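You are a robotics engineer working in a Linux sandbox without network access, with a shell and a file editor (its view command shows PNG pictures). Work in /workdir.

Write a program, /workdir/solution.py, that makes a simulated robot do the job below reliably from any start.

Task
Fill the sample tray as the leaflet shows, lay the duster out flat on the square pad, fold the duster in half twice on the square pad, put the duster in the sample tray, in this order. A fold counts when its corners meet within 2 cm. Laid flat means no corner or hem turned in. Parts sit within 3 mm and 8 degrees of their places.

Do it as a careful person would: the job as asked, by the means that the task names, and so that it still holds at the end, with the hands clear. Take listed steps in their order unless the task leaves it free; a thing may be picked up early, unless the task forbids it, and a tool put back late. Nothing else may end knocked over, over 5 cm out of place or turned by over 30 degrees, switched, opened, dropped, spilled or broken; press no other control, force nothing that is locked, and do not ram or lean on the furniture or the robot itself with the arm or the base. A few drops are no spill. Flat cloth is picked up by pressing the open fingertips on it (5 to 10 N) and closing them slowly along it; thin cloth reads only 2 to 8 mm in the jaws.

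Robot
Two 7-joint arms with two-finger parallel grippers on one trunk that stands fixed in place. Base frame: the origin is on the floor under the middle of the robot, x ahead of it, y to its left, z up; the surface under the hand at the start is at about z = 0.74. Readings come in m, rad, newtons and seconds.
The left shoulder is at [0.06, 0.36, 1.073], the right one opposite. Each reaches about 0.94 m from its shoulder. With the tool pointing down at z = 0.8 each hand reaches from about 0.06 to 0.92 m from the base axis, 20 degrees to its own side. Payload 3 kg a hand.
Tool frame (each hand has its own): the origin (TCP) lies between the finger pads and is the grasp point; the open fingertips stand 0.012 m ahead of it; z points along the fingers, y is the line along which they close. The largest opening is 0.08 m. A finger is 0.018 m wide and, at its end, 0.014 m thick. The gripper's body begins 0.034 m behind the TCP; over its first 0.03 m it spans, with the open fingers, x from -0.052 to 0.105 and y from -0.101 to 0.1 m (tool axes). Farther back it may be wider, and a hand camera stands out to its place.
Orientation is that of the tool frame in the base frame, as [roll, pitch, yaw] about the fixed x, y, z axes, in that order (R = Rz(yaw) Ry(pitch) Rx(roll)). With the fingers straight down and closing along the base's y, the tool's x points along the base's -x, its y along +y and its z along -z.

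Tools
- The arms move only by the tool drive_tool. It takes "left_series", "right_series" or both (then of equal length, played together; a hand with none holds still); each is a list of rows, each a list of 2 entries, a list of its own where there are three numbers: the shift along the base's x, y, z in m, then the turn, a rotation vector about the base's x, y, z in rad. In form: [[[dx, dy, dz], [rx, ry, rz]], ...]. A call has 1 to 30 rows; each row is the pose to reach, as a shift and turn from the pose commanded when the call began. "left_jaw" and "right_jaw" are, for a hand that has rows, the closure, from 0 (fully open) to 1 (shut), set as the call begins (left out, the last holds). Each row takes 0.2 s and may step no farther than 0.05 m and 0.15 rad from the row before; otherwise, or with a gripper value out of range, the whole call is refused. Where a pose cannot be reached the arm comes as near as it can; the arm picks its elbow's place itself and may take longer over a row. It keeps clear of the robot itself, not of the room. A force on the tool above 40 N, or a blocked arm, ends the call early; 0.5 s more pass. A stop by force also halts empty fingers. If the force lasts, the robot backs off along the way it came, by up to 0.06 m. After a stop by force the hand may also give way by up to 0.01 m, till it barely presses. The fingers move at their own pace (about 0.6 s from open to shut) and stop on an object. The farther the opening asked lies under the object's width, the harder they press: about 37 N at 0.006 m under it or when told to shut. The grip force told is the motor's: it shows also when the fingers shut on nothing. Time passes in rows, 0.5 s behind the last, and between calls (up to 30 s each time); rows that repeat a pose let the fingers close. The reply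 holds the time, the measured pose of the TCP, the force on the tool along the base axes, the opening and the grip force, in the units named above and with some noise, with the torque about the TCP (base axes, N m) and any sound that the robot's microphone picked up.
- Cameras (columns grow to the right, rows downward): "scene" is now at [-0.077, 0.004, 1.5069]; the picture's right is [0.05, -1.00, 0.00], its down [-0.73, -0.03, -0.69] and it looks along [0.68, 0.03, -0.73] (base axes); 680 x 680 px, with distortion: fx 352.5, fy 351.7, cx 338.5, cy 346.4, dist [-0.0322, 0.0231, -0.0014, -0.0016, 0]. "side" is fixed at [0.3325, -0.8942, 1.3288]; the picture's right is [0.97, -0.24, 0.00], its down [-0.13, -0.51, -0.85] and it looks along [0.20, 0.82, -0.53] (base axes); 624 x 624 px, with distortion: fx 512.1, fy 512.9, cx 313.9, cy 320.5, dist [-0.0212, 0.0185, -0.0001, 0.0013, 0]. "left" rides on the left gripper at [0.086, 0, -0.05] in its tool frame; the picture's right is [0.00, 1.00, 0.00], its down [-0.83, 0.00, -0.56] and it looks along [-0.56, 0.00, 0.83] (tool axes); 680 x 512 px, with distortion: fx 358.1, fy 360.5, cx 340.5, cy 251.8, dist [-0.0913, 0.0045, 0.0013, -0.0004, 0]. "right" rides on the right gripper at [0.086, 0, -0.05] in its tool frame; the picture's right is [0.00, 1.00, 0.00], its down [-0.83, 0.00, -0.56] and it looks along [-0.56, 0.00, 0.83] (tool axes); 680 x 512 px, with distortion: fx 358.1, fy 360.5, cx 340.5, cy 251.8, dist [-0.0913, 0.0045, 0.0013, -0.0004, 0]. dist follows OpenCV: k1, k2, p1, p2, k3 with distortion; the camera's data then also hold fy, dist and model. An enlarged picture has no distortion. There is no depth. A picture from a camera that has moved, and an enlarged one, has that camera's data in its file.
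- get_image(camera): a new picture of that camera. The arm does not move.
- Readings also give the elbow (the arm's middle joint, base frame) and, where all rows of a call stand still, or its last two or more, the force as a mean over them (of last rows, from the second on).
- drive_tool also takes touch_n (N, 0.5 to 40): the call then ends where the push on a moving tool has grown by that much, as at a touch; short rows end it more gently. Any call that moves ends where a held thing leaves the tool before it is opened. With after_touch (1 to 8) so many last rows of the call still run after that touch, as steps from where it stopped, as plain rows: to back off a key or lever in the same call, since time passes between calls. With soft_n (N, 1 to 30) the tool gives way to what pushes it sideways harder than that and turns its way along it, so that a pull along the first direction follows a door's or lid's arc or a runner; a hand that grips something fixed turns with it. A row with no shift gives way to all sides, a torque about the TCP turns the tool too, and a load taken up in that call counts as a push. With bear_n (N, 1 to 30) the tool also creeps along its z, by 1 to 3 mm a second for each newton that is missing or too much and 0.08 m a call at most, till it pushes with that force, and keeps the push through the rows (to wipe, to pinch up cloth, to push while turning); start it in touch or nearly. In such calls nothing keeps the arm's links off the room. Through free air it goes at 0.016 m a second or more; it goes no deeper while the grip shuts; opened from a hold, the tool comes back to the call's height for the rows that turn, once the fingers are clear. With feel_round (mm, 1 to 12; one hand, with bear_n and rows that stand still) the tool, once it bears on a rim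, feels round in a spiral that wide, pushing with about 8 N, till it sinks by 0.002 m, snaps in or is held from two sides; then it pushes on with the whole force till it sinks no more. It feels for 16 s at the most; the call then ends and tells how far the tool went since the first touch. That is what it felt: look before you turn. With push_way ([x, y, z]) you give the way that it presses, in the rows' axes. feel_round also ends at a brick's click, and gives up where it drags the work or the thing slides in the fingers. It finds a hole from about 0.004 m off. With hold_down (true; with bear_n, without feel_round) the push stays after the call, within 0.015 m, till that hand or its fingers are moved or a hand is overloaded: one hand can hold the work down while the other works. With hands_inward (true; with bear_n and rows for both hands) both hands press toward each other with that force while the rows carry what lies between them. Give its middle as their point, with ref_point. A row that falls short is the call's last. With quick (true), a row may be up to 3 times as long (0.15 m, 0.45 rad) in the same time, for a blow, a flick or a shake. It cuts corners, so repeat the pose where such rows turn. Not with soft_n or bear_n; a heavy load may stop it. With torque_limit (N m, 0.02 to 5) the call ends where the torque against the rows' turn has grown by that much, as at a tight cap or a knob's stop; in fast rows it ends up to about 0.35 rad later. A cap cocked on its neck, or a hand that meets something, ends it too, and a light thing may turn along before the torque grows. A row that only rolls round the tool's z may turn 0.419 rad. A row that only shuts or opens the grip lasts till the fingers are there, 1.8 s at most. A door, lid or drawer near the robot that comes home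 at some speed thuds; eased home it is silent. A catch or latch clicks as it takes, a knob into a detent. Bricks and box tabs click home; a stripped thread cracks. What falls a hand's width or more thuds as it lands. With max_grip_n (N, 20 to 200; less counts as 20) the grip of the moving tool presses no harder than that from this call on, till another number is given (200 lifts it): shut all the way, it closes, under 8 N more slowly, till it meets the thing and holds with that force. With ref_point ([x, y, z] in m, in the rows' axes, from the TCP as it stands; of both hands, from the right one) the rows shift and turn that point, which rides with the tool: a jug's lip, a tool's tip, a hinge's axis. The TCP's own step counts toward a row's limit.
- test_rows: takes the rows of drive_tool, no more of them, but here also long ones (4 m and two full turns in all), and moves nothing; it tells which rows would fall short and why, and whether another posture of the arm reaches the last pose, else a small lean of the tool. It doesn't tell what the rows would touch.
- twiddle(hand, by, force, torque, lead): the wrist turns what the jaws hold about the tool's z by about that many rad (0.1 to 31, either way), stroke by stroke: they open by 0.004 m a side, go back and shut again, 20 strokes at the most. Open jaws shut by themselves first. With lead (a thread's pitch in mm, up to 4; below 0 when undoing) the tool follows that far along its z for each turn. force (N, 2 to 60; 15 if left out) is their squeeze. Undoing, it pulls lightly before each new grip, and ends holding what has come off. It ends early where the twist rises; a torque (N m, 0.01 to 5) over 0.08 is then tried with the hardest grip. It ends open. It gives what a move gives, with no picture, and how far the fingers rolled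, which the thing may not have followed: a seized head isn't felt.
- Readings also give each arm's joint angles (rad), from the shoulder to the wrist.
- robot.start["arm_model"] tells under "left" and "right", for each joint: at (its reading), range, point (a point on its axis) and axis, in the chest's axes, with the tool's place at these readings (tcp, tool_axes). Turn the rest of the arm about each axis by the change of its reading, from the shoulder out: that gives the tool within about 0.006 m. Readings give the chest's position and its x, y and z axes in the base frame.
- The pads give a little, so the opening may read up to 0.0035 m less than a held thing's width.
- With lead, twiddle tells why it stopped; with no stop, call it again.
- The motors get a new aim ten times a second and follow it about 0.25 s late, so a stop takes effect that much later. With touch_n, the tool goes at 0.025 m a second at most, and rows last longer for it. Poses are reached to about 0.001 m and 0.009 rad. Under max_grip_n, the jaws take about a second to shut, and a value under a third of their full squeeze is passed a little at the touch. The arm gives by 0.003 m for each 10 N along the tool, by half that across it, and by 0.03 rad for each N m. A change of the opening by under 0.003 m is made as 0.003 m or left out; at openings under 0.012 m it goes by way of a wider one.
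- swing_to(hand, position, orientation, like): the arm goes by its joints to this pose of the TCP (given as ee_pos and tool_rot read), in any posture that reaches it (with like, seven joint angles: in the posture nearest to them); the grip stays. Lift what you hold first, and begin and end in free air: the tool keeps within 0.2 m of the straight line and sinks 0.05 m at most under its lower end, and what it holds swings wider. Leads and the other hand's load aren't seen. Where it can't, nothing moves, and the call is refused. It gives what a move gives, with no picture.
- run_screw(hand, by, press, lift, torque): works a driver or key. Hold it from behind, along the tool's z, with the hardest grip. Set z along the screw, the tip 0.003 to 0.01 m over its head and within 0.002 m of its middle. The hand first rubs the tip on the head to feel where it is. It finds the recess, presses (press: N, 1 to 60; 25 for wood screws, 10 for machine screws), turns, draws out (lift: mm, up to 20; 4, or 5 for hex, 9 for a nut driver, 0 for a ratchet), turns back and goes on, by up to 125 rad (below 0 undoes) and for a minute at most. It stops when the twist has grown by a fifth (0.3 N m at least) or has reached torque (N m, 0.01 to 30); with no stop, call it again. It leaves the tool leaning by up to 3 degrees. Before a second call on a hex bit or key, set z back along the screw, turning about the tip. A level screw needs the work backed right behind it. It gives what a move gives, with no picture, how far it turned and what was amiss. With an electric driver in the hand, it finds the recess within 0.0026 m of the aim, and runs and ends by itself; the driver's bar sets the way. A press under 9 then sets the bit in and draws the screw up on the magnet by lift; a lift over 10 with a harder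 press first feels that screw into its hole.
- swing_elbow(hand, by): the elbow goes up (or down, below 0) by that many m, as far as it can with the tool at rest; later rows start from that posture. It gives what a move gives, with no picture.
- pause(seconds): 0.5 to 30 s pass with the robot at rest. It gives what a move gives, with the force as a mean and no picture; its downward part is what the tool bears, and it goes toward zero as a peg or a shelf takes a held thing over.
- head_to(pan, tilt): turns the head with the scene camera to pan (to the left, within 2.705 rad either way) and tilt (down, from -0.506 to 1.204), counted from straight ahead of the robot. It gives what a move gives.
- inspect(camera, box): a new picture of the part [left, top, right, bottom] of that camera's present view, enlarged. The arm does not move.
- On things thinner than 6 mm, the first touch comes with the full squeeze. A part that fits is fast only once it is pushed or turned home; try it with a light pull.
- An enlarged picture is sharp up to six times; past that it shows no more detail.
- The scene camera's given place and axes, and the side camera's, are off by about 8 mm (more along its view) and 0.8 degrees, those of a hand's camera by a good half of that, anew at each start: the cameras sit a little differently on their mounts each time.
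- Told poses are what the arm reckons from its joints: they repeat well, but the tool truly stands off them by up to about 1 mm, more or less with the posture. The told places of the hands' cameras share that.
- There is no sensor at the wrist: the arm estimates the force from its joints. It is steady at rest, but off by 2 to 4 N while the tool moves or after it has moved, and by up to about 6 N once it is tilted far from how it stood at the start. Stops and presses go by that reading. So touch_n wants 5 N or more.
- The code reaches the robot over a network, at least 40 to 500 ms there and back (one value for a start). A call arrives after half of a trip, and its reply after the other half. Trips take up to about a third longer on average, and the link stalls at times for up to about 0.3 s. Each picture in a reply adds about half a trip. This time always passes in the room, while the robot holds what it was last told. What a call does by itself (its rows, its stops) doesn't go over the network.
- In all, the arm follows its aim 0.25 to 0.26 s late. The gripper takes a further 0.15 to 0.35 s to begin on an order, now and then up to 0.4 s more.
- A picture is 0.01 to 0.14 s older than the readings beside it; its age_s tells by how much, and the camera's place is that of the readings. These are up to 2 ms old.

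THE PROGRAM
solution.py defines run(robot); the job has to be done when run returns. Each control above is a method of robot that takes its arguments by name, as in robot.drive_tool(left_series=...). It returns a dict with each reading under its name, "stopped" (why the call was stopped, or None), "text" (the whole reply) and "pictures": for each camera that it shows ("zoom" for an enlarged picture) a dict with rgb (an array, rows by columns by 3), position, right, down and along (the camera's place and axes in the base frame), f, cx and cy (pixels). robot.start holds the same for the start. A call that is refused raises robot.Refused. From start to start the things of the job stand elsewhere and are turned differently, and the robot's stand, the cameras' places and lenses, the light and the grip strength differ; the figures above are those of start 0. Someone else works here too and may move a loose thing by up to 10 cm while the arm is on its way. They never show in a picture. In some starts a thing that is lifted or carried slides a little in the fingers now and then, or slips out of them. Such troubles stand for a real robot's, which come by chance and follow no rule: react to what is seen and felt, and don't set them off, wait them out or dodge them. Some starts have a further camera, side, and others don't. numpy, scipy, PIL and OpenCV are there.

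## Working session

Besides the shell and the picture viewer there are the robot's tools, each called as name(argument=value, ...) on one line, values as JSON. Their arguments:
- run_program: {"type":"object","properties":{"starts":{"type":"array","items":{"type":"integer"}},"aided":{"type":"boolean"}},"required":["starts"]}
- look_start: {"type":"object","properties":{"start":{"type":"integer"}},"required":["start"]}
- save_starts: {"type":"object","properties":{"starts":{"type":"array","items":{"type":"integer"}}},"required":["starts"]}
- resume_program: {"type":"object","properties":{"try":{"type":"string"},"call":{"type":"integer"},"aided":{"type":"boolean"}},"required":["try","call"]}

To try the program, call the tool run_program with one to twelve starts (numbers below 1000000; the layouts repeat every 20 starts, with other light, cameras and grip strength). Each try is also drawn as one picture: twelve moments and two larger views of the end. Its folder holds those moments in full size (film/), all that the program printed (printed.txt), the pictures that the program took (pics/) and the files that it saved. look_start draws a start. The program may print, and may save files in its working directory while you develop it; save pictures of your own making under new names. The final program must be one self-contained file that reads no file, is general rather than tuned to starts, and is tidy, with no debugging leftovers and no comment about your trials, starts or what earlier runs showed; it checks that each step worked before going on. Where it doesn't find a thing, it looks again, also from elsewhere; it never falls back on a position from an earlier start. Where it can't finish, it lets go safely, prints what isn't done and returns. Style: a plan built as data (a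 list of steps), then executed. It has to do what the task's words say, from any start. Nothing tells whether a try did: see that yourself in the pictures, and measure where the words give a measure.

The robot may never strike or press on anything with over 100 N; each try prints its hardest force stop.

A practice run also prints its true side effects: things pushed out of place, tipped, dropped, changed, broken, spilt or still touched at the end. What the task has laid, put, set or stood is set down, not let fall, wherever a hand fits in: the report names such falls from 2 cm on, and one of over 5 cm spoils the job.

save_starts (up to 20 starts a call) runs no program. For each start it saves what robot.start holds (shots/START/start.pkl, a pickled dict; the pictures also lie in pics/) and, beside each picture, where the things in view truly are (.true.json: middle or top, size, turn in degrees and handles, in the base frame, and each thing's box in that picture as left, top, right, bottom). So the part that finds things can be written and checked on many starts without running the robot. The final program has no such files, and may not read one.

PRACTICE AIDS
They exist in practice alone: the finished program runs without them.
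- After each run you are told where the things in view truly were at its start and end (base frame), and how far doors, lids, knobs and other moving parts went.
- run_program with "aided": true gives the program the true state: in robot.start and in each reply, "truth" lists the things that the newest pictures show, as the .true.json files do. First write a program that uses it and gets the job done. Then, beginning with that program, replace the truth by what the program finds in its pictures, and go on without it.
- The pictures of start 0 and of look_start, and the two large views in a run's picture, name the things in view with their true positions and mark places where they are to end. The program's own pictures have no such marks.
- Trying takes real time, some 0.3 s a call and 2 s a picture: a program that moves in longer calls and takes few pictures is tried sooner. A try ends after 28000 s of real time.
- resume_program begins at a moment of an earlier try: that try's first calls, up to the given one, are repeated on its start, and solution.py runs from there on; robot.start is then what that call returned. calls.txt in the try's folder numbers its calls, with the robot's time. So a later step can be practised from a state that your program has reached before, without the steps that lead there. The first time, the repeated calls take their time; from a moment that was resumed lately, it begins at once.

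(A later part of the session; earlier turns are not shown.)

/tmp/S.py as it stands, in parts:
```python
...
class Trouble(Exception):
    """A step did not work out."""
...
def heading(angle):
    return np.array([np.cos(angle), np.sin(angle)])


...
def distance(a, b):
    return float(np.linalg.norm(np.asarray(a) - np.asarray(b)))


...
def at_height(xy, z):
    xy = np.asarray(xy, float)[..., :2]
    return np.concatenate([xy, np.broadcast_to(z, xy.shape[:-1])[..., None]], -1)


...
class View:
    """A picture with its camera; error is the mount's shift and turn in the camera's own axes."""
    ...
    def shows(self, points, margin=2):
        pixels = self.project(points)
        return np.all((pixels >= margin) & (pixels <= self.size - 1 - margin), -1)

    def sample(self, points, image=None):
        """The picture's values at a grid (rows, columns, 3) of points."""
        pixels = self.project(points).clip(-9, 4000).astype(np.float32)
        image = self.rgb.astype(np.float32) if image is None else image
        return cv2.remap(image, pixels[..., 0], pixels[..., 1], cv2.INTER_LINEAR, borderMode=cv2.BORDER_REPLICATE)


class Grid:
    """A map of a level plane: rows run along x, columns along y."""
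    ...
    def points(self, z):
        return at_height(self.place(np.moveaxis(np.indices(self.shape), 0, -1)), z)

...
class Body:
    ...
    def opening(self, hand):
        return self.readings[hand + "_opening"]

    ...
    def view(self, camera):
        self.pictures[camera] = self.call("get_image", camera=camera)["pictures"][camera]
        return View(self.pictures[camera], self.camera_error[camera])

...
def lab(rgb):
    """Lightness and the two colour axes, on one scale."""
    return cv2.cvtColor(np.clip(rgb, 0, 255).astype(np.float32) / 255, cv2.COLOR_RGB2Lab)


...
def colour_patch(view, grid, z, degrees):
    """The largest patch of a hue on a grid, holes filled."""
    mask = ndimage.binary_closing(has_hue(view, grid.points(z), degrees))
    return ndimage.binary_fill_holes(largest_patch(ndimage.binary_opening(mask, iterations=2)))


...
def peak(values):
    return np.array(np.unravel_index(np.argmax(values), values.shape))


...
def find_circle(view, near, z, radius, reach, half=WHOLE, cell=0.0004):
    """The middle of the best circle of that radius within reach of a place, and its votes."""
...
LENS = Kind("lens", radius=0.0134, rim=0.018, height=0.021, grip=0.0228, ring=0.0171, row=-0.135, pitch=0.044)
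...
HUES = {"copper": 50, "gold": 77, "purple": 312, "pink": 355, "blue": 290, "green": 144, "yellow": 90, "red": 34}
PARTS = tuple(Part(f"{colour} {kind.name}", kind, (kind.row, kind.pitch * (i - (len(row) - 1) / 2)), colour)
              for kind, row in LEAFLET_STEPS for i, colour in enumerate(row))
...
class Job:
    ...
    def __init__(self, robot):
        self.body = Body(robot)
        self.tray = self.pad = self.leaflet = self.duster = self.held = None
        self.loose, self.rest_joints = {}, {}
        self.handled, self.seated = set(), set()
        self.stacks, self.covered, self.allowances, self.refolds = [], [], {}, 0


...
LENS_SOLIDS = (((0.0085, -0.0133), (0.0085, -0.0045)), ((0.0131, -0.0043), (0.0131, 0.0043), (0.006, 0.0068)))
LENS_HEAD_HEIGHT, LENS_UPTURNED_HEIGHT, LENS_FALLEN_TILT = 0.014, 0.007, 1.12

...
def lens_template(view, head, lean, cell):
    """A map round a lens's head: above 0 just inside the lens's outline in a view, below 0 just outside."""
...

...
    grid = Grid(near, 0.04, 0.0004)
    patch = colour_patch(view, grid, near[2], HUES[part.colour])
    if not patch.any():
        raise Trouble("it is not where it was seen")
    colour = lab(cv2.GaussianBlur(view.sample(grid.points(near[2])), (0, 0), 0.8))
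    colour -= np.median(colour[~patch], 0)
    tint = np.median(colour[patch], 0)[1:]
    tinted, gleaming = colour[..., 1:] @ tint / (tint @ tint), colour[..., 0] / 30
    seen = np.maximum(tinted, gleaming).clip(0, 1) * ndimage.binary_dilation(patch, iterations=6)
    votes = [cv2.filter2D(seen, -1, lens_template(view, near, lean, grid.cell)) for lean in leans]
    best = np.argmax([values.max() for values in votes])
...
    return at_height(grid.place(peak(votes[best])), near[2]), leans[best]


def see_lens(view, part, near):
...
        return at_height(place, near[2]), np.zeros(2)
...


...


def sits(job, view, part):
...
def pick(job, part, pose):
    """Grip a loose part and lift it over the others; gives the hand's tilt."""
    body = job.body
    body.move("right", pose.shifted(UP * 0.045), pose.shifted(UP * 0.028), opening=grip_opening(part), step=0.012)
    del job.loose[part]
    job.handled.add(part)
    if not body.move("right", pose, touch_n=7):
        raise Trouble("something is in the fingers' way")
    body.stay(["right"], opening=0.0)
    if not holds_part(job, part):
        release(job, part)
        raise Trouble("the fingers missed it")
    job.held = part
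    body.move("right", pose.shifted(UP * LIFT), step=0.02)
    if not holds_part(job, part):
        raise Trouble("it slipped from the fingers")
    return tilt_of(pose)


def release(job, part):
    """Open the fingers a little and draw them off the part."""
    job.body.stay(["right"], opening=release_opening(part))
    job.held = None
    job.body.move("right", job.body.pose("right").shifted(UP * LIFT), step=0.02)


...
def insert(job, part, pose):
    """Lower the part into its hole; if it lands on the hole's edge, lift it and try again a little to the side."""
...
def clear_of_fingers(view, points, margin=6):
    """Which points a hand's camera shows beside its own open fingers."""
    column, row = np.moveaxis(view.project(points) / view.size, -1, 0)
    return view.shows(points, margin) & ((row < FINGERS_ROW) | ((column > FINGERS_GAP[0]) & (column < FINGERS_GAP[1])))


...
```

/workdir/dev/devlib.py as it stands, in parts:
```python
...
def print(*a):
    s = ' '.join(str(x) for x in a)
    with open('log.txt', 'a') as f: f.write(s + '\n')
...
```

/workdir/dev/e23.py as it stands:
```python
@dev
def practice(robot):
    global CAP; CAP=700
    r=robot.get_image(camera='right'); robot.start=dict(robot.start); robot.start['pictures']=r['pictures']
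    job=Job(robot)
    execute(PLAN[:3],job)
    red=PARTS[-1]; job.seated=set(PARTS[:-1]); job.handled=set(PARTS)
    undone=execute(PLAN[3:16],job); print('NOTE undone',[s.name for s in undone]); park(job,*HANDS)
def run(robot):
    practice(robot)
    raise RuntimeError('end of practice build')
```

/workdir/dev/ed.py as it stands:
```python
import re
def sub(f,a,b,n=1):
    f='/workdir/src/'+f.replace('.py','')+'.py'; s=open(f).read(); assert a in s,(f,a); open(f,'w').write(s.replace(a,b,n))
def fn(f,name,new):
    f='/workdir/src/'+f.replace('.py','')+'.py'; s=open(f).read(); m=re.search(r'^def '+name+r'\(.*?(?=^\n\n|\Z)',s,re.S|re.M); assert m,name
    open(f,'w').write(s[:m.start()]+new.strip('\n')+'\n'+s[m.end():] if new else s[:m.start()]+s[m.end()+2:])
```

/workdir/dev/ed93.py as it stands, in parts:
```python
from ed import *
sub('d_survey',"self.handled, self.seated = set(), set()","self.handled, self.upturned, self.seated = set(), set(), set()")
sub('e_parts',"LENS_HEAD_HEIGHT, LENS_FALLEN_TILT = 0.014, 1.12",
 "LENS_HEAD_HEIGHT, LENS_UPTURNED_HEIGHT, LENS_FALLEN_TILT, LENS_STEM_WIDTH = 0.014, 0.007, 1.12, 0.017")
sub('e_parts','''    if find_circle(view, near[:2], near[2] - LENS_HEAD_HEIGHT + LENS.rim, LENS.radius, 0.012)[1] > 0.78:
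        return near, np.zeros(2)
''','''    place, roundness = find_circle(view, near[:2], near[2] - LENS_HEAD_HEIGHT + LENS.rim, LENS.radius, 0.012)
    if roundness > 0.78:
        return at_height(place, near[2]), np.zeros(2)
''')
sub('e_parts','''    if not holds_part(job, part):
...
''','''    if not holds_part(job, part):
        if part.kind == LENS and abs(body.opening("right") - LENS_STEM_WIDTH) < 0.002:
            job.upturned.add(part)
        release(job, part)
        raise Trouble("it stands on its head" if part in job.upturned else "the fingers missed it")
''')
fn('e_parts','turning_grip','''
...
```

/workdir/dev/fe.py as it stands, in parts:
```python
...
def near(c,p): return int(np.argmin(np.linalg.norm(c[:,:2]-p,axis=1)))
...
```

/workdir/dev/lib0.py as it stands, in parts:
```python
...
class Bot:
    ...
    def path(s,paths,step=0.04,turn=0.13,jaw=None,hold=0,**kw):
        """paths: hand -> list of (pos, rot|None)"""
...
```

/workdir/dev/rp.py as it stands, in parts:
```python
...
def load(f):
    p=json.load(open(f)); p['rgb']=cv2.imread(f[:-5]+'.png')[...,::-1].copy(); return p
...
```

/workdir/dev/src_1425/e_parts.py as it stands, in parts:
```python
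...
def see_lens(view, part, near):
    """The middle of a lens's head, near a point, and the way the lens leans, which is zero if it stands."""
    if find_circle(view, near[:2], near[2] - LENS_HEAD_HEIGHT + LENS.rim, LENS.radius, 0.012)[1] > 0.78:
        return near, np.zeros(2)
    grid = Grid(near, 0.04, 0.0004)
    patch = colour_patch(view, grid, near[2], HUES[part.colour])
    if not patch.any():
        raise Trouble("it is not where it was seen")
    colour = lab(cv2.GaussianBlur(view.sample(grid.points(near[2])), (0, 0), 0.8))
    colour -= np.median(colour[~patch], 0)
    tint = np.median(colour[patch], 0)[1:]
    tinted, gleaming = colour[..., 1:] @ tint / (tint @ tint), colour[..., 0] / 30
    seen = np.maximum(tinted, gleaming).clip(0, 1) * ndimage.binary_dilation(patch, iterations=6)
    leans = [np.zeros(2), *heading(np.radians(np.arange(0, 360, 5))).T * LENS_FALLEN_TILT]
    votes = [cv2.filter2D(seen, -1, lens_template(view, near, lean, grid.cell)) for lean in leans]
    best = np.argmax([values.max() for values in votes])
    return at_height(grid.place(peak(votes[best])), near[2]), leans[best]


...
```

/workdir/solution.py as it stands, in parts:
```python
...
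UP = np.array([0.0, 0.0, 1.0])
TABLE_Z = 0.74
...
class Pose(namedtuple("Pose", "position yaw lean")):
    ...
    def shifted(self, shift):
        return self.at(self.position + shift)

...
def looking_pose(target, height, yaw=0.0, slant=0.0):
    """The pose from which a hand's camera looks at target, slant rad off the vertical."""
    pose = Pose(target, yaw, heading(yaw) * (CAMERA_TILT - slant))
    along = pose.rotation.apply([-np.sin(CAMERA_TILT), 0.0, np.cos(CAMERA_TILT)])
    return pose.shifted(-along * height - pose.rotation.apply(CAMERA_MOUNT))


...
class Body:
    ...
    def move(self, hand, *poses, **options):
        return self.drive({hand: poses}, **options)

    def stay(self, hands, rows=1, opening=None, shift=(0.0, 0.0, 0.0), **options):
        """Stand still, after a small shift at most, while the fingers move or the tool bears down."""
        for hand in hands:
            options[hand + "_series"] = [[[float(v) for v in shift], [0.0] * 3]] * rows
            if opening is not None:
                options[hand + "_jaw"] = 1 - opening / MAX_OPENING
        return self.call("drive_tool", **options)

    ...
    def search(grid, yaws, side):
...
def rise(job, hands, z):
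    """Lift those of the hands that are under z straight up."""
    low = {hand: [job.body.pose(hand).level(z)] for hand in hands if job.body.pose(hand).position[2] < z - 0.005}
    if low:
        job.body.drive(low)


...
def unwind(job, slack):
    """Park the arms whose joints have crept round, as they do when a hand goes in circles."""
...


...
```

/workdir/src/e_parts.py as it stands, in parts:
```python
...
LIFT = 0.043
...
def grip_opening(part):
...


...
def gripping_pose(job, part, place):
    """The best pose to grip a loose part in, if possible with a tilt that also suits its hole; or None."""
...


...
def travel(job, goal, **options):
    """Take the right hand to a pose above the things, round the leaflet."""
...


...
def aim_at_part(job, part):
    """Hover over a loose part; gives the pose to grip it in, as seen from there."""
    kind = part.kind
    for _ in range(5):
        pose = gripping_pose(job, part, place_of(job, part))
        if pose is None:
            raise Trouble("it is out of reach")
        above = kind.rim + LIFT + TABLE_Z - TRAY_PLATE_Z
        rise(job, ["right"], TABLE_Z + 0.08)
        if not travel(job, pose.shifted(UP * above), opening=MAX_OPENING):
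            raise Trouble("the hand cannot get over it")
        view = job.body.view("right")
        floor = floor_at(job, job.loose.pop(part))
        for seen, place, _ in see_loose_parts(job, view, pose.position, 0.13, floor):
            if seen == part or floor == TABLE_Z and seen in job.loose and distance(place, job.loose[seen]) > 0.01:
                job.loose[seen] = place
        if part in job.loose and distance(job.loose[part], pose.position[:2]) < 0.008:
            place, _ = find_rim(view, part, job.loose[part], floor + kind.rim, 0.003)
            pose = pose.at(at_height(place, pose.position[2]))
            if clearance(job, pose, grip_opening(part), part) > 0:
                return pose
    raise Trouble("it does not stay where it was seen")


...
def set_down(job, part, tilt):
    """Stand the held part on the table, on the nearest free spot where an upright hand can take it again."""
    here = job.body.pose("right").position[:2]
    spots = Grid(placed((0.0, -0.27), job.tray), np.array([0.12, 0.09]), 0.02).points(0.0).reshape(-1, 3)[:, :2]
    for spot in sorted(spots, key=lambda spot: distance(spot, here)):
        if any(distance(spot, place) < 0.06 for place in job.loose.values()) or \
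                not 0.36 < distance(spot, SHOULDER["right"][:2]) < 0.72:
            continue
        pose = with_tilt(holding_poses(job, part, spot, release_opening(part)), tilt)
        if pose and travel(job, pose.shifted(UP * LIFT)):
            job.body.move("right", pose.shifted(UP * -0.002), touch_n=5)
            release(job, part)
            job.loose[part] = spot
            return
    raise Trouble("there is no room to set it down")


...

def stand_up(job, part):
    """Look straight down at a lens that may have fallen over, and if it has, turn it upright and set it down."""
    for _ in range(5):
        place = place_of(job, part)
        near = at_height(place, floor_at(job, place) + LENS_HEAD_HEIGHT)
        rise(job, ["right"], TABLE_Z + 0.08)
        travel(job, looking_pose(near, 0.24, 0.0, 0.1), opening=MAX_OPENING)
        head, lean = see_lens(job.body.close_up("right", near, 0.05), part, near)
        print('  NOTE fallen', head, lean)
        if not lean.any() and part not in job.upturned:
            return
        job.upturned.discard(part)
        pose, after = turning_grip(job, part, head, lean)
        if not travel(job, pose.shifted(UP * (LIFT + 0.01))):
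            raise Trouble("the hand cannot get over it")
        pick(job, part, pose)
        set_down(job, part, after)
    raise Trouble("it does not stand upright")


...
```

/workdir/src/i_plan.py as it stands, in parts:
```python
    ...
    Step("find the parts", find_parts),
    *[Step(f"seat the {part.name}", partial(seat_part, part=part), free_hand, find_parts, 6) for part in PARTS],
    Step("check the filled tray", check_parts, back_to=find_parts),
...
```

```bash
cd /workdir/dev; cat > ed94.py <<'E'
from ed import *
sub('d_survey',"self.handled, self.upturned, self.seated = set(), set(), set()","self.handled, self.seated = set(), set()")
sub('e_parts',", LENS_FALLEN_TILT, LENS_STEM_WIDTH = 0.014, 0.007, 1.12, 0.017",", LENS_FALLEN_TILT = 0.014, 0.007, 1.12")
sub('e_parts','''        if part.kind == LENS and abs(body.opening("right") - LENS_STEM_WIDTH) < 0.002:
            job.upturned.add(part)
        release(job, part)
        raise Trouble("it stands on its head" if part in job.upturned else "the fingers missed it")
''','''        release(job, part)
        raise Trouble("the fingers missed it")
''')
fn('e_parts','see_lens','''
def fit_lens(view, part, near, leans):
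    """The middle of a lens's head, near a point, and the one of the leans that suits its outline best."""
    grid = Grid(near, 0.04, 0.0004)
    patch = colour_patch(view, grid, near[2], HUES[part.colour])
    if not patch.any():
        raise Trouble("it is not where it was seen")
    colour = lab(cv2.GaussianBlur(view.sample(grid.points(near[2])), (0, 0), 0.8))
    colour -= np.median(colour[~patch], 0)
    tint = np.median(colour[patch], 0)[1:]
    tinted, gleaming = colour[..., 1:] @ tint / (tint @ tint), colour[..., 0] / 30
    seen = np.maximum(tinted, gleaming).clip(0, 1) * ndimage.binary_dilation(patch, iterations=6)
    votes = [cv2.filter2D(seen, -1, lens_template(view, near, lean, grid.cell)) for lean in leans]
    best = np.argmax([values.max() for values in votes])
    print('  NOTE lens votes', np.round([values.max() for values in votes][:2], 3))
    return at_height(grid.place(peak(votes[best])), near[2]), leans[best]


def see_lens(view, part, near):
    """The middle of a lens's head, seen from above, and the way the lens leans, which is zero if it stands on end."""
    place, votes = find_circle(view, near[:2], near[2] - LENS_HEAD_HEIGHT + LENS.rim, LENS.radius, 0.012)
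    if votes > 0.78:
        return at_height(place, near[2]), np.zeros(2)
    return fit_lens(view, part, near, [np.zeros(2), *heading(np.radians(np.arange(0, 360, 5))).T * LENS_FALLEN_TILT])


def on_its_head(view, part, head):
    """Whether a lens that stands on end has its stem up, by its outline in a slanting view."""
    return fit_lens(view, part, head, [np.zeros(2), np.array([np.pi, 0.0])])[1].any()
''')
E
python3 ed94.py; cat ../src/*.py > /tmp/S.py; cat > ups.py <<'E'
import sys,glob,pickle; sys.path.insert(0,'/tmp')
import S; from S import *
res=[]
def grab(*a): res.append(a[-1])
S.print=grab
def test(f):
    p=pickle.load(open(f,'rb'))
    if p.get('cam')!='right' or not p['truth']: return
    p['rgb']=cv2.imdecode(p['rgb'],1); v=View(p)
    for t in p['truth']:
        if 'lens' in t['name'] and abs(t['centre'][2]-0.751)<0.002 and t['tilt'] in (0,180,1,179):
            c=np.array([*t['centre'][:2],0.754]); d=distance(c,v.position); sl=np.arccos((v.position[2]-c[2])/d)
            if d<0.26 and 0.5<sl<0.95 and v.shows(c,70) and clear_of_fingers(v,c,40):
                part=next(q for q in PARTS if q.kind==LENS and q.colour==t['name'].split()[0])
                try: u=on_its_head(v,part,c)
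                except Trouble: print('none',f); continue
                print(f[-21:],part.colour,t['tilt'],f'{d:.2f} {sl:.2f}',res[-1],round(float(res[-1][0]-res[-1][1]),3),'WRONG' if u!=(t['tilt']>90) else '')
for f in sorted(glob.glob('../runs/074*/p*.pkl')+glob.glob('../runs/073_start216/p2[4-9]*.pkl')): test(f)
for f in sorted(glob.glob('../runs/073_start21[2-9]/p1[4-9]*.pkl')+glob.glob('../runs/073_start21[2-9]/p2[0-2]*.pkl')): test(f)
E
timeout 120 python3 ups.py > /tmp/ups.txt; wc -l /tmp/ups.txt; grep " 180 " /tmp/ups.txt; grep -c WRONG /tmp/ups.txt; grep " 0 " /tmp/ups.txt | awk '{print $NF=="WRONG"?$(NF-1):$NF, $0}' | sort -g | head -14;  grep " 0 " /tmp/ups.txt | awk '{print $NF}' | sort -g | awk '{a[NR]=$1} END{print a[int(NR/2)]}'
```

```text
38 /tmp/ups.txt
073_start216/p249.pkl red 180 0.14 0.66 [0.138 0.152] -0.014 
073_start216/p267.pkl red 180 0.14 0.68 [0.141 0.146] -0.005 
073_start216/p285.pkl red 180 0.14 0.67 [0.135 0.153] -0.018 
074_start216/p025.pkl red 180 0.14 0.69 [0.148 0.177] -0.029 
074_start216/p089.pkl red 180 0.14 0.68 [0.143 0.167] -0.024 
074_start216/p129.pkl red 180 0.14 0.70 [0.145 0.178] -0.033 
1
-0.01 073_start216/p159.pkl pink 0 0.14 0.67 [0.129 0.139] -0.01 WRONG
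0.002 073_start216/p174.pkl blue 0 0.14 0.66 [0.127 0.125] 0.002 
0.005 073_start219/p159.pkl yellow 0 0.14 0.67 [0.141 0.136] 0.005 
0.006 073_start216/p189.pkl yellow 0 0.18 0.94 [0.121 0.115] 0.006 
0.012 073_start216/p210.pkl yellow 0 0.14 0.68 [0.133 0.121] 0.012 
0.016 073_start219/p144.pkl green 0 0.14 0.68 [0.136 0.12 ] 0.016 
0.018 073_start216/p189.pkl green 0 0.14 0.67 [0.13  0.112] 0.018 
0.019 073_start212/p141.pkl green 0 0.14 0.69 [0.109 0.09 ] 0.019 
0.019 073_start212/p171.pkl red 0 0.14 0.69 [0.108 0.089] 0.019 
0.019 073_start216/p144.pkl purple 0 0.14 0.67 [0.134 0.115] 0.019 
0.02 073_start219/p174.pkl red 0 0.14 0.68 [0.143 0.123] 0.02 
0.025 073_start212/p156.pkl yellow 0 0.14 0.70 [0.124 0.099] 0.025 
0.025 073_start215/p168.pkl yellow 0 0.13 0.87 [0.138 0.113] 0.025 
0.029 073_start213/p183.pkl red 0 0.14 0.67 [0.126 0.097] 0.029 
0.036
```

```bash
cd /workdir; for n in 216 214 218; do echo $n; awk 'NR%22==0' runs/073_start$n/joints.txt | sed 's/^\([0-9]*\) .*| /\1 /' | cut -c1-150 | head -10; done; head -3 runs/074_start216/joints.txt | cut -c1-330; sed -n 160,172p src/f_shape.py
```

```text
216
34 [-0.927, 0.456, 0.744, 2.571, -0.941, 0.379, -0.895] e[0.221, -0.481, 1.33] p[0.475, -0.3624, 0.783] r[3.136, 0.0, -1.576]
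56 [-0.911, 0.442, 0.721, 2.583, -0.942, 0.353, -0.901] e[0.22, -0.4782, 1.332] p[0.4728, -0.3637, 0.7832] r[-3.136, 0.002, -1.571]
82 [-0.93, 0.33, 0.913, 2.621, -0.707, 0.407, -0.941] e[0.2021, -0.4408, 1.356] p[0.4739, -0.3121, 0.82] r[3.14, 0.0, -1.579]
109 [-0.461, 0.517, 0.656, 2.48, -0.935, 0.391, -0.543] e[0.2731, -0.4091, 1.3149] p[0.474, -0.2071, 0.7708] r[-3.142, -0.005, -1.573]
134 [-0.363, 0.52, 0.693, 2.429, -0.859, 0.44, -0.499] e[0.277, -0.386, 1.3159] p[0.4758, -0.1553, 0.7825] r[3.14, -0.005, -1.573]
161 [-0.771, 0.805, 0.592, 1.932, -0.75, 0.635, -1.264] e[0.2889, -0.5191, 1.2429] p[0.6547, -0.4642, 0.7627] r[-3.14, -0.005, -1.571]
188 [-0.625, 1.072, 0.564, 1.21, -0.586, 1.021, -1.564] e[0.3381, -0.506, 1.1629] p[0.7884, -0.5498, 0.8124] r[3.138, -0.002, -1.573]
214 [-0.506, 0.951, 0.435, 1.396, -0.456, 0.892, -0.463] e[0.3401, -0.4749, 1.195] p[0.7753, -0.4879, 0.8053] r[-3.142, 0.0, -2.623]
240 [-1.093, 0.063, 0.728, 2.29, -0.19, 1.185, -0.26] e[0.1461, -0.407, 1.385] p[0.4602, -0.54, 0.9545] r[3.138, -0.395, -3.133]
273 [-1.564, 0.806, 1.222, 2.222, -1.038, 0.909, -1.243] e[0.1389, -0.607, 1.2711] p[0.5556, -0.5404, 0.8606] r[3.14, -0.002, -1.569]
214
35 [-0.393, 0.654, 0.262, 1.815, -0.244, 0.705, -1.569] e[0.3041, -0.4379, 1.275] p[0.7009, -0.4555, 0.8266] r[3.138, 0.002, -1.567]
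61 [-0.194, 0.798, 0.267, 1.609, -0.274, 0.771, -1.377] e[0.3411, -0.3929, 1.2371] p[0.7496, -0.3358, 0.8092] r[3.14, 0.0, -1.57]
90 [-0.634, 0.379, 0.173, 2.438, -0.206, 0.335, -1.848] e[0.223, -0.4618, 1.337] p[0.4981, -0.5598, 0.7942] r[3.142, -0.005, -1.569]
117 [-0.197, 0.188, 0.372, 2.665, -0.213, 0.312, -1.196] e[0.1981, -0.3568, 1.3688] p[0.4646, -0.2693, 0.8202] r[3.136, 0.002, -1.574]
144 [0.096, 0.407, 0.236, 2.536, -0.433, 0.227, -0.836] e[0.256, -0.3219, 1.3319] p[0.4639, -0.1821, 0.7678] r[-3.138, -0.002, -1.571]
172 [0.218, 0.447, 0.3, 2.409, -0.387, 0.326, -0.714] e[0.2569, -0.291, 1.324] p[0.464, -0.0937, 0.7781] r[3.138, 0.005, -1.569]
202 [-0.246, -0.431, -0.389, 2.595, -0.199, 0.958, -1.19] e[-0.0079, -0.3752, 1.3919] p[0.3795, -0.6002, 1.0298] r[3.141, -0.004, -2.437]
231 [0.737, 0.702, 0.262, 1.335, -0.323, 1.344, -0.503] e[0.242, -0.1658, 1.2629] p[0.4983, 0.1736, 0.9518] r[-3.138, -0.251, -1.576]
257 [0.775, 0.283, 0.382, 1.925, -0.127, 0.958, 0.044] e[0.154, -0.225, 1.355] p[0.3193, 0.1928, 0.994] r[3.142, 0.0, -1.969]
283 [0.415, 0.963, 0.319, 1.41, -0.012, 0.944, -0.538] e[0.3281, -0.214, 1.1891] p[0.5849, 0.0953, 0.774] r[2.85, 0.003, -1.974]
218
35 [-0.312, 0.539, 0.143, 2.005, -0.124, 0.613, -1.658] e[0.2851, -0.4201, 1.302] p[0.6547, -0.4614, 0.8256] r[3.135, 0.003, -1.569]
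62 [0.127, 0.457, 0.237, 2.365, -0.197, 0.312, -1.047] e[0.2668, -0.3141, 1.3208] p[0.5245, -0.1587, 0.7823] r[-3.133, 0.049, -1.567]
84 [0.119, 0.475, 0.237, 2.354, -0.208, 0.316, -1.042] e[0.272, -0.315, 1.317] p[0.526, -0.1616, 0.7771] r[-3.141, 0.047, -1.571]
108 [-0.22, 0.602, 0.119, 1.466, -0.106, 1.379, -0.07] e[0.3032, -0.404, 1.287] p[0.6999, -0.4505, 0.954] r[-3.134, -0.302, 3.136]
136 [-0.298, 0.325, 0.159, 2.719, -0.492, 0.11, -1.232] e[0.2339, -0.3999, 1.3459] p[0.4403, -0.3701, 0.7666] r[-3.138, -0.002, -1.569]
162 [0.194, 0.576, 0.353, 2.159, -0.419, 0.469, -0.698] e[0.2871, -0.2862, 1.296] p[0.5248, -0.0539, 0.7821] r[-3.142, 0.005, -1.574]
187 [-0.143, 0.333, 0.269, 2.628, -0.431, 0.206, -1.033] e[0.2399, -0.3639, 1.3459] p[0.4659, -0.2705, 0.779] r[-3.138, 0.002, -1.574]
214 [-0.019, 0.293, 0.368, 2.567, -0.344, 0.312, -0.908] e[0.226, -0.3331, 1.3531] p[0.4655, -0.1821, 0.8058] r[-3.138, 0.002, -1.571]
242 [-0.255, 0.62, 0.25, 2.119, -0.339, 0.442, -1.316] e[0.306, -0.4032, 1.284] p[0.6237, -0.3469, 0.7625] r[3.14, 0.001, -1.568]
270 [-0.26, -0.428, -0.379, 2.597, -0.185, 0.955, -1.206] e[-0.0069, -0.3741, 1.3921] p[0.3797, -0.6007, 1.0294] r[3.14, 0.004, -2.435]
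2 [0.206, -0.583, -0.815, 2.58, -0.482, 1.04, -0.962] e[-0.0522, 0.4439, 1.3679] p[0.3796, 0.5993, 1.0302] r[3.14, 0.0, 2.44] | [-1.087, 0.286, 0.897, 2.436, -0.426, 0.565, -1.415] e[0.182, -0.4528, 1.3619] p[0.5391, -0.4312, 0.8702] r[3.14, 0.0, -1.571]
3 [0.204, -0.581, -0.815, 2.58, -0.482, 1.04, -0.962] e[-0.0521, 0.4449, 1.368] p[0.3796, 0.5995, 1.0301] r[3.14, 0.0, 2.44] | [-1.354, -0.517, 0.689, 2.585, 0.38, 1.0, -1.646] e[0.0899, -0.25, 1.3791] p[0.38, -0.6, 1.0308] r[-3.14, -0.002, -2.44]
6 [0.206, -0.581, -0.815, 2.578, -0.482, 1.038, -0.962] e[-0.0509, 0.444, 1.3683] p[0.3798, 0.5995, 1.03] r[3.14, 0.0, 2.44] | [-1.471, -0.586, 1.485, 2.496, 0.998, 1.241, 0.424] e[0.1252, -0.184, 1.34] p[0.4637, -0.2949, 0.9176] r[-3.134, -0.4, 2.037]
    for attempt in range(5):
        camera, routes = overhead_poses(job, near, 0.5 * (attempt % 2))
        if job.body.drive(routes, opening=MAX_OPENING):
            view = job.body.view(camera)
            shape = duster_shape(view, near)
            if shape and shape.spread > 0.08:
                if clear_of_fingers(view, at_height(shape.points, CLOTH_Z)).all():
                    job.duster = shape
                    job.body.robot.seen(shape)
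                    unwind(job, 0.4)
                    return shape
                near = shape.frame[:2]
                continue
```

```bash
cd /workdir/dev; cat > ed95.py <<'E'
from ed import *
import re
old=open('src_1425/e_parts.py').read()
see=re.search(r'^def see_lens\(.*?(?=^\n\n)',old,re.S|re.M).group(0)
fn('e_parts','fit_lens','')
fn('e_parts','on_its_head','')
fn('e_parts','see_lens',see)
sub('e_parts','''    if find_circle(view, near[:2], near[2] - LENS_HEAD_HEIGHT + LENS.rim, LENS.radius, 0.012)[1] > 0.78:
        return near, np.zeros(2)
''','''    place, roundness = find_circle(view, near[:2], near[2] - LENS_HEAD_HEIGHT + LENS.rim, LENS.radius, 0.012)
    if roundness > 0.78:
        return at_height(place, near[2]), np.zeros(2)
''')
sub('e_parts',"which is zero if it stands.","which is zero if it stands on end.")
sub('e_parts',", LENS_FALLEN_TILT = 0.014, 0.007, 1.12",", LENS_FALLEN_TILT, LENS_STEM_WIDTH = 0.014, 0.007, 1.12, 0.017")
sub('e_parts','''def stand_up(job, part):''','''def on_its_head(job, part, place):
    """Whether a lens that stands on end has its stem up, by the width that the fingers feel just under its top."""
    body, pose = job.body, gripping_pose(job, part, place)
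    if pose is None or not travel(job, pose.shifted(UP * LIFT), opening=grip_opening(part)):
        raise Trouble("the hand cannot get over it")
    body.move("right", pose.shifted(UP * 0.028), step=0.012)
    if not body.move("right", pose.shifted(UP * 0.004), touch_n=7):
        raise Trouble("something is in the fingers' way")
    body.stay(["right"], opening=0.0)
    width = body.opening("right")
    release(job, part)
    return abs(width - LENS_STEM_WIDTH) < 0.003


def stand_up(job, part):''')
sub('e_parts','''        if not lean.any() and part not in job.upturned:
            return
        job.upturned.discard(part)
''','''        if not lean.any() and not on_its_head(job, part, head[:2]):
            return
''')
sub('e_parts','''        rise(job, ["right"], TABLE_Z + 0.08)
        travel(job, looking_pose(near, 0.24''','''        rise(job, ["right"], TABLE_Z + 0.08)
        unwind(job, 0.4)
        travel(job, looking_pose(near, 0.24''')
sub('e_parts','''        if pose and travel(job, pose.shifted(UP * LIFT)):
            job.body.move("right", pose.shifted(UP * -0.002), touch_n=5)
            release(job, part)
            job.loose[part] = spot
            return
''','''        if not pose or not travel(job, pose.shifted(UP * LIFT)):
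            continue
        if job.body.move("right", pose.shifted(UP * -0.002), touch_n=5) or job.body.readings["stopped"]:
            release(job, part)
            job.loose[part] = spot
            return
        rise(job, ["right"], pose.position[2] + LIFT)
''')
sub('i_plan',"free_hand, find_parts, 6)","free_hand, find_parts, 5)")
E
python3 ed95.py; diff -r src_1425 ../src; sed -i 's/    job=Job(robot)/    job=Job(robot); job.rest_joints["right"]=[-0.26,-0.428,-0.379,2.597,-0.185,0.955,-1.206]/; s/CAP=700/CAP=780/; s/global CAP;/global CAP,_T0; _T0=time.time()-400;/' e23.py; cat e23.py; cd ..; dev/mk.sh src/*.py dev/devlib.py dev/e23.py; python3 -c "import ast;ast.parse(open('solution.py').read())"
```

```text
diff -r src_1425/e_parts.py ../src/e_parts.py
8c8
< LENS_HEAD_HEIGHT, LENS_FALLEN_TILT = 0.014, 1.12
---
> LENS_HEAD_HEIGHT, LENS_UPTURNED_HEIGHT, LENS_FALLEN_TILT, LENS_STEM_WIDTH = 0.014, 0.007, 1.12, 0.017
84,86c84,87
<     """The middle of a lens's head, near a point, and the way the lens leans, which is zero if it stands."""
<     if find_circle(view, near[:2], near[2] - LENS_HEAD_HEIGHT + LENS.rim, LENS.radius, 0.012)[1] > 0.78:
<         return near, np.zeros(2)
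---
>     """The middle of a lens's head, near a point, and the way the lens leans, which is zero if it stands on end."""
>     place, roundness = find_circle(view, near[:2], near[2] - LENS_HEAD_HEIGHT + LENS.rim, LENS.radius, 0.012)
>     if roundness > 0.78:
>         return at_height(place, near[2]), np.zeros(2)
325,326c326,328
<         if pose and travel(job, pose.shifted(UP * LIFT)):
<             job.body.move("right", pose.shifted(UP * -0.002), touch_n=5)
---
>         if not pose or not travel(job, pose.shifted(UP * LIFT)):
>             continue
>         if job.body.move("right", pose.shifted(UP * -0.002), touch_n=5) or job.body.readings["stopped"]:
329a332
>         rise(job, ["right"], pose.position[2] + LIFT)
332a336,349
> def turning_grips(head, lean):
>     """Grips across a lens's rim, each with the hand's tilt for setting it down: a fallen lens is turned upright,
>     one that stands on its head is turned onto its side."""
>     if lean.any():
>         grips = [(nearest_angle(bearing(lean * side), easy_yaw("right", head)), after + side * 0.9, after, 0.007)
>                  for side, after in product((1, -1), np.arange(-8, 17) * 0.05)]
>     else:
>         head = head + UP * (LENS_UPTURNED_HEIGHT - LENS_HEAD_HEIGHT)
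>         grips = [(easy_yaw("right", head) + turn, -0.45, 0.85, 0.011) for turn in np.radians(np.arange(-150, 151, 15))]
>     for yaw, tilt, after, depth in grips:
>         pose = Pose(head, yaw, heading(yaw) * tilt)
>         yield pose.shifted(pose.rotation.apply(UP * -depth)), after
> 
> 
334c351
<     """The best pose to grip a fallen lens across its rim, and the hand's tilt at which the lens will stand."""
---
>     """The roomiest of a lens's turning grips that is in reach."""
336,339c353
<     for side, standing in product((1, -1), np.arange(-8, 17) * 0.05):
<         yaw, tilt = nearest_angle(bearing(lean * side), easy_yaw("right", head)), standing + side * 0.9
<         pose = Pose(head, yaw, heading(yaw) * tilt)
<         pose = pose.shifted(pose.rotation.apply(UP * -0.007))
---
>     for pose, after in turning_grips(head, lean):
342c356,357
<             options.append((min(gap, 0.004) - 0.003 * abs(tilt), pose, standing))
---
>             strain = 0.003 * abs(tilt_of(pose)) + 0.0001 * abs(pose.yaw - easy_yaw("right", head))
>             options.append((min(gap, 0.004) - strain, pose, after))
344c359
<         raise Trouble("it lies on its side where the hand cannot turn it")
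---
>         raise Trouble("it has fallen over where the hand cannot turn it")
347a363,376
> def on_its_head(job, part, place):
>     """Whether a lens that stands on end has its stem up, by the width that the fingers feel just under its top."""
>     body, pose = job.body, gripping_pose(job, part, place)
>     if pose is None or not travel(job, pose.shifted(UP * LIFT), opening=grip_opening(part)):
>         raise Trouble("the hand cannot get over it")
>     body.move("right", pose.shifted(UP * 0.028), step=0.012)
>     if not body.move("right", pose.shifted(UP * 0.004), touch_n=7):
>         raise Trouble("something is in the fingers' way")
>     body.stay(["right"], opening=0.0)
>     width = body.opening("right")
>     release(job, part)
>     return abs(width - LENS_STEM_WIDTH) < 0.003
> 
> 
350c379
<     for _ in range(3):
---
>     for _ in range(5):
353a383
>         unwind(job, 0.4)
357c387
<         if not lean.any():
---
>         if not lean.any() and not on_its_head(job, part, head[:2]):
359c389
<         pose, standing = turning_grip(job, part, head, lean)
---
>         pose, after = turning_grip(job, part, head, lean)
363c393
<         set_down(job, part, standing)
---
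>         set_down(job, part, after)
diff -r src_1425/i_plan.py ../src/i_plan.py
11c11
<     *[Step(f"seat the {part.name}", partial(seat_part, part=part), free_hand, find_parts, 4) for part in PARTS],
---
>     *[Step(f"seat the {part.name}", partial(seat_part, part=part), free_hand, find_parts, 5) for part in PARTS],
@dev
def practice(robot):
    global CAP,_T0; _T0=time.time()-400; CAP=780
    r=robot.get_image(camera='right'); robot.start=dict(robot.start); robot.start['pictures']=r['pictures']
    job=Job(robot); job.rest_joints["right"]=[-0.26,-0.428,-0.379,2.597,-0.185,0.955,-1.206]
    execute(PLAN[:3],job)
    red=PARTS[-1]; job.seated=set(PARTS[:-1]); job.handled=set(PARTS)
    undone=execute(PLAN[3:16],job); print('NOTE undone',[s.name for s in undone]); park(job,*HANDS)
def run(robot):
    practice(robot)
    raise RuntimeError('end of practice build')
```

resume_program(try="073_start216", call=237, aided=true)

```text
start 216: the program crashed; ended at 472 s after 85 calls; force stops 0; side effects: none; picture: runs/075_start216/film.png
truly, at the start (base frame, m): gold sample reflector middle [0.387, -0.466, 0.754], turned -158.0 degrees; white sample reflector middle [0.498, -0.457, 0.754], turned 97.0 degrees; silver sample reflector middle [0.441, -0.605, 0.754], turned 123.0 degrees; brown sample reflector middle [0.752, -0.435, 0.754], turned 164.0 degrees; black sample reflector middle [0.529, -0.636, 0.754], turned -19.0 degrees; blue sample lens middle [0.45, -0.515, 0.751], turned -108.0 degrees; pink sample lens middle [0.656, -0.464, 0.751], turned -37.0 degrees; red sample lens middle [0.618, -0.607, 0.751], turned -51.0 degrees; purple sample lens middle [0.553, -0.491, 0.751], turned -179.0 degrees; yellow sample lens middle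 [0.776, -0.488, 0.751], turned 3.0 degrees; green sample lens middle [0.79, -0.549, 0.751], turned -151.0 degrees; duster middle [0.636, 0.357, 0.753], its own corners [[0.561, 0.407, 0.741], [0.57, 0.332, 0.741], [0.725, 0.305, 0.741], [0.746, 0.436, 0.741]], 36% lying open; square pad top [0.55, 0.075, 0.742], turned -90.0 degrees; sample tray top [0.616, -0.26, 0.745], turned -90.0 degrees
truly, at the end (base frame, m): gold sample reflector middle [0.475, -0.207, 0.759], turned -170.0 degrees; white sample reflector middle [0.474, -0.312, 0.759], turned 100.0 degrees; silver sample reflector middle [0.473, -0.156, 0.759], turned 123.0 degrees; brown sample reflector middle [0.474, -0.364, 0.759], turned -114.0 degrees; black sample reflector middle [0.474, -0.261, 0.759], turned -18.0 degrees; blue sample lens middle [0.415, -0.283, 0.756], turned -108.0 degrees; pink sample lens middle [0.414, -0.326, 0.756], turned -37.0 degrees; red sample lens middle [0.415, -0.151, 0.756], turned -107.0 degrees; purple sample lens middle [0.415, -0.37, 0.756], turned -179.0 degrees; yellow sample lens middle [0.415, -0.194, 0.756], turned 83.0 degrees; green sample lens middle [0.415, -0.239, 0.756], turned -151.0 degrees; duster middle [0.636, 0.357, 0.753], its own corners [[0.561, 0.407, 0.741], [0.57, 0.332, 0.741], [0.725, 0.305, 0.741], [0.746, 0.436, 0.741]], 36% lying open; square pad top [0.55, 0.075, 0.742], turned -90.0 degrees; sample tray top [0.617, -0.26, 0.745], turned -90.0 degrees; strap box middle [0.35, 0.805, 0.751], turned -95.0 degrees; folded blue t-shirt middle [0.599, 0.723, 0.769], turned -89.0 degrees
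Traceback (most recent call last):
  File "solution.py", line 2199, in run
    raise RuntimeError('end of practice build')
RuntimeError: end of practice build
```

```bash
cd /workdir; cp dev/final_1425.py solution.py; d=$(ls -d runs/* | tail -1); echo $d; grep -v "^   \[.*get_image" $d/log.txt | grep -v "^STEP\|^At .* seat the [^r]" | cut -c1-200 | sed -n '15,110p'; python3 - $d <<'E'
import pickle,glob,sys
for f in sorted(glob.glob(sys.argv[1]+'/p*.pkl')):
    p=pickle.load(open(f,'rb'))
    for t in p['truth'] or []:
        if 'red' in t['name']: print(f[-7:-4],t['centre'],t['tilt'])
E
```

```text
runs/075_start216
   [19] t=357.4 drive_tool {'right_jaw': 0.0} Rx5 [0.6467, -0.551, 0.9533] F[1.0, 0.7, 0.6] o=0.0801/0.1
   [21] t=359.6 drive_tool {'right_jaw': 0.0} Rx5 [0.7348, -0.3809, 0.9782] F[0.2, 0.0, -0.6] o=0.0801/0.0
At 360 s: seat the red lens.
   [23] t=362.1 drive_tool {'right_jaw': 0.0} Rx6 [0.5836, -0.5339, 0.9082] F[1.2, -0.1, -2.1] o=0.0801/0.0
   [24] t=362.1 inspect {'camera': 'right', 'box': [243, 173, 446, 326]}
  NOTE fallen [ 0.554  -0.5338  0.754 ] [0. 0.]
   [25] t=366.4 drive_tool {'right_jaw': 0.515} Rx14 [0.5544, -0.5339, 0.8053] F[1.7, 1.4, 1.0] o=0.0389/0.0
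   [26] t=367.6 drive_tool {} Rx2 [0.5537, -0.5339, 0.7905] F[3.7, 1.1, 1.0] o=0.0389/0.0
   [27] t=369.3 drive_tool {'touch_n': 7} Rx1 [0.5542, -0.5341, 0.7673] F[2.5, 1.0, -0.6] o=0.0389/0.1
   [28] t=370.6 drive_tool {'right_jaw': 1.0} Rx1 [0.5542, -0.5341, 0.7672] F[2.5, 1.1, -0.7] o=0.0162/32.7
   [29] t=371.9 drive_tool {'right_jaw': 0.577} Rx1 [0.5542, -0.5341, 0.7672] F[2.2, 1.2, -0.9] o=0.0342/0.0
   [30] t=373.2 drive_tool {} Rx3 [0.5541, -0.5348, 0.81] F[1.3, 1.6, -2.7] o=0.0342/0.0
   [31] t=376.1 drive_tool {} Rx11 [0.5502, -0.5347, 0.8106] F[1.5, 0.0, 1.6] o=0.0342/0.1
   [32] t=377.4 drive_tool {'right_jaw': 0.515} Rx3 [0.549, -0.5364, 0.7841] F[2.0, 1.0, 1.9] o=0.0392/0.0
   [33] t=379.2 drive_tool {'touch_n': 7} Rx1 [0.5498, -0.5357, 0.7572] F[1.2, -0.9, -0.3] o=0.0392/0.1
   [34] t=380.5 drive_tool {'right_jaw': 1.0} Rx1 [0.5501, -0.5357, 0.7571] F[1.4, -0.3, -0.3] o=0.0252/32.8
   [35] t=381.9 drive_tool {} Rx3 [0.5492, -0.5356, 0.7995] F[2.5, 1.3, 0.3] o=0.0252/33.3
   [36] t=385.7 drive_tool {} Rx14 [0.5494, -0.5395, 0.8072] F[2.7, 0.4, -0.3] o=0.0252/33.2
   [37] t=388.6 drive_tool {'touch_n': 5} Rx2 [0.5485, -0.54, 0.7613] F[2.8, -0.1, -0.7] o=0.0252/33.4 stopped in row 2 (right hand): the force on the tool changed by as much as was asked
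   [38] t=389.9 drive_tool {'right_jaw': 0.577} Rx1 [0.5484, -0.54, 0.7613] F[2.6, 0.4, -1.4] o=0.0342/0.1
   [39] t=391.2 drive_tool {} Rx3 [0.5481, -0.54, 0.804] F[3.7, 1.3, 0.4] o=0.0342/0.0
   [40] t=392.2 drive_tool {} Rx1 [0.5487, -0.5394, 0.8208] F[1.9, 1.2, 1.5] o=0.0342/0.1
   [41] t=393.3 drive_tool {} Rx2 [0.5484, -0.5401, 0.8693] F[2.8, 0.1, -0.7] o=0.0342/0.1
   [42] t=396.4 drive_tool {'right_jaw': 0.0} Rx11 [0.38, -0.5995, 1.0297] F[1.2, -0.6, -1.2] o=0.0795/0.0
   [43] t=400.9 swing_to {'hand': 'right', 'position': [0.38, -0.6, 1.03], 'orientation': [-3.141592653589793, 0.0, -2.441592653589793], 'like': [-0.26, -0.428, -0.379, 2.597, -0.185, 0.955, -1.206]}
   [44] t=403.2 drive_tool {'right_jaw': 0.0} Rx8 [0.5768, -0.54, 0.9085] F[0.6, 1.8, 0.3] o=0.0795/0.1
   [45] t=403.2 inspect {'camera': 'right', 'box': [246, 174, 449, 327]}
  NOTE fallen [ 0.5525 -0.5364  0.754 ] [ 0.2899 -1.0818]
   [46] t=407.7 drive_tool {} Rx16 [0.5527, -0.5375, 0.8137] F[2.6, 1.3, -0.5] o=0.0795/0.1
   [47] t=409.5 drive_tool {'right_jaw': 0.515} Rx3 [0.5523, -0.5366, 0.7885] F[2.3, 1.3, 0.3] o=0.0389/0.1
   [48] t=411.3 drive_tool {'touch_n': 7} Rx1 [0.5527, -0.537, 0.7616] F[0.4, 1.6, 0.9] o=0.0389/0.0
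   [49] t=412.6 drive_tool {'right_jaw': 1.0} Rx1 [0.5528, -0.5371, 0.7611] F[0.6, 1.6, 0.3] o=0.0252/32.2
   [50] t=413.9 drive_tool {} Rx3 [0.5527, -0.5373, 0.8041] F[1.3, 1.4, -1.1] o=0.0252/33.3
   [51] t=416.6 drive_tool {} Rx8 [0.5494, -0.5393, 0.8059] F[3.0, 1.7, -0.6] o=0.0252/32.7
   [52] t=419.4 drive_tool {'touch_n': 5} Rx2 [0.5482, -0.5398, 0.7612] F[2.4, 0.7, 1.3] o=0.0252/33.5 stopped in row 2 (right hand): the force on the tool changed by as much as was asked
   [53] t=420.7 drive_tool {'right_jaw': 0.577} Rx1 [0.5482, -0.5399, 0.7612] F[2.3, -0.1, 0.5] o=0.0342/0.2
   [54] t=422.0 drive_tool {} Rx3 [0.5482, -0.5399, 0.8036] F[2.2, 0.0, -0.9] o=0.0342/0.1
   [55] t=422.9 drive_tool {} Rx1 [0.5482, -0.5396, 0.8207] F[1.8, 1.2, -0.4] o=0.0342/0.0
   [56] t=424.9 drive_tool {} Rx2 [0.5492, -0.5397, 0.8695] F[3.7, 0.7, -0.4] o=0.0342/0.0
   [57] t=427.7 drive_tool {'right_jaw': 0.0} Rx10 [0.3798, -0.5991, 1.0304] F[1.1, 1.3, -1.8] o=0.0801/0.1
   [58] t=429.5 swing_to {'hand': 'right', 'position': [0.38, -0.6, 1.03], 'orientation': [-3.141592653589793, 0.0, -2.441592653589793], 'like': [-0.26, -0.428, -0.379, 2.597, -0.185, 0.955, -1.206]}
   [59] t=431.9 drive_tool {'right_jaw': 0.0} Rx8 [0.5769, -0.5395, 0.9074] F[0.8, 1.7, -1.2] o=0.0801/0.1
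   [60] t=431.9 inspect {'camera': 'right', 'box': [244, 177, 448, 330]}
  NOTE fallen [ 0.5478 -0.5411  0.754 ] [0. 0.]
   [61] t=436.3 drive_tool {'right_jaw': 0.515} Rx14 [0.5474, -0.5411, 0.8061] F[1.3, 1.0, -0.3] o=0.0386/0.1
   [62] t=437.4 drive_tool {} Rx2 [0.5473, -0.5416, 0.7914] F[1.4, 1.3, 0.5] o=0.0386/0.1
   [63] t=439.1 drive_tool {'touch_n': 7} Rx1 [0.5478, -0.541, 0.7661] F[2.3, 0.5, 1.3] o=0.0386/0.1
   [64] t=440.4 drive_tool {'right_jaw': 1.0} Rx1 [0.5477, -0.541, 0.7661] F[1.8, 0.7, 1.3] o=0.0249/33.2
   [65] t=441.7 drive_tool {'right_jaw': 0.577} Rx1 [0.5477, -0.541, 0.766] F[1.8, 0.6, 1.1] o=0.0339/0.0
   [66] t=443.0 drive_tool {} Rx3 [0.5478, -0.5409, 0.8092] F[0.3, 1.9, 0.0] o=0.0339/0.0
   [67] t=444.4 drive_tool {} Rx1 [0.548, -0.5406, 0.8202] F[0.4, 1.4, -1.2] o=0.0339/0.1
   [68] t=445.7 drive_tool {'right_jaw': 0.0} Rx1 [0.5494, -0.54, 0.8119] F[1.3, 1.0, -0.7] o=0.0801/0.0
   [70] t=447.4 drive_tool {'right_jaw': 0.515} Rx3 [0.5472, -0.542, 0.7908] F[1.5, 0.1, 0.3] o=0.0386/0.0
   [71] t=449.2 drive_tool {'touch_n': 7} Rx1 [0.5471, -0.5413, 0.7629] F[0.1, 1.5, 1.2] o=0.0386/0.2
   [72] t=450.5 drive_tool {'right_jaw': 1.0} Rx1 [0.5472, -0.5412, 0.7629] F[0.0, 1.3, 0.9] o=0.0252/32.9
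   [73] t=451.8 drive_tool {} Rx3 [0.5465, -0.5415, 0.805] F[2.0, 0.8, -1.5] o=0.026/0.5
   [74] t=455.5 drive_tool {} Rx10 [0.4152, -0.15, 0.8061] F[2.2, 0.8, -0.2] o=0.0252/32.7
  RING red lens [-0.1175 -0.9463] 0.99 aside [-0.7911 -0.0269] slide 0.3
   [76] t=457.0 drive_tool {} Rx2 [0.4151, -0.1502, 0.7933] F[1.3, 0.1, -0.7] o=0.0252/33.6
   [77] t=458.4 drive_tool {} Rx3 [0.4156, -0.1499, 0.7791] F[1.8, 0.6, 1.0] o=0.0252/33.1
   [78] t=460.3 drive_tool {'touch_n': 6} Rx5 [0.4159, -0.1503, 0.7673] F[1.2, 1.0, 0.8] o=0.0252/32.8 stopped in row 5 (right hand): the force on the tool changed by as much as was asked
  DEPTH red lens [ 0.5463 -0.0734 -0.7527]
   [79] t=461.9 drive_tool {'right_jaw': 0.577} Rx1 [0.4149, -0.151, 0.7672] F[2.2, 0.7, 0.1] o=0.0342/0.1
   [80] t=464.0 drive_tool {} Rx3 [0.4156, -0.1498, 0.8101] F[0.5, 0.6, -0.4] o=0.0342/0.0
At 464 s: check the filled tray.
   [82] t=465.3 drive_tool {} Rx2 [0.4145, -0.15, 0.8598] F[0.7, 0.9, -0.4] o=0.0342/0.1
   [83] t=468.8 drive_tool {'right_jaw': 0.0} Rx14 [0.4412, -0.2595, 0.9294] F[1.3, 1.9, -1.8] o=0.0798/0.0
  NOTE tray [ 0.549  -0.2595 -0.0012] [(0.2, 0.93), (0.2, 0.98), (0.4, 0.71), (0.3, 0.98), (0.3, 0.95), (0.2, 0.97), (0.4, 0.98), (0.1, 0.98), (0.1, 0.98), (0.2, 0.99), (0.2, 0.99)]
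  SITS black reflector [-1.8543 -0.7018] 0.8621922731399536
  SITS silver reflector [-1.0563 -0.6884] 0.8496406078338623
  SITS copper reflector [-0.9125  1.4086] 0.939902663230896
  SITS gold reflector [-0.0929  0.2596] 0.9730942845344543
  SITS white reflector [-0.1533 -0.1492] 0.8100529909133911
NOTE undone []
   [85] t=472.1 drive_tool {'right_jaw': 0.0} Rx9 [0.3796, -0.6002, 1.0288] F[0.9, 2.3, 0.8] o=0.0798/0.1
real 170.3612072467804
001 [0.555, -0.534, 0.751] 180
006 [0.555, -0.534, 0.751] 180
008 [0.555, -0.534, 0.751] 180
010 [0.555, -0.534, 0.751] 180
012 [0.555, -0.534, 0.751] 180
014 [0.555, -0.534, 0.751] 180
016 [0.555, -0.534, 0.751] 180
018 [0.555, -0.534, 0.751] 180
020 [0.555, -0.534, 0.751] 180
022 [0.555, -0.534, 0.751] 180
024 [0.555, -0.534, 0.751] 180
045 [0.552, -0.534, 0.752] 64
060 [0.549, -0.542, 0.751] 0
069 [0.548, -0.542, 0.751] 0
075 [0.415, -0.151, 0.795] 1
081 [0.415, -0.151, 0.756] 0
084 [0.415, -0.151, 0.756] 0
```

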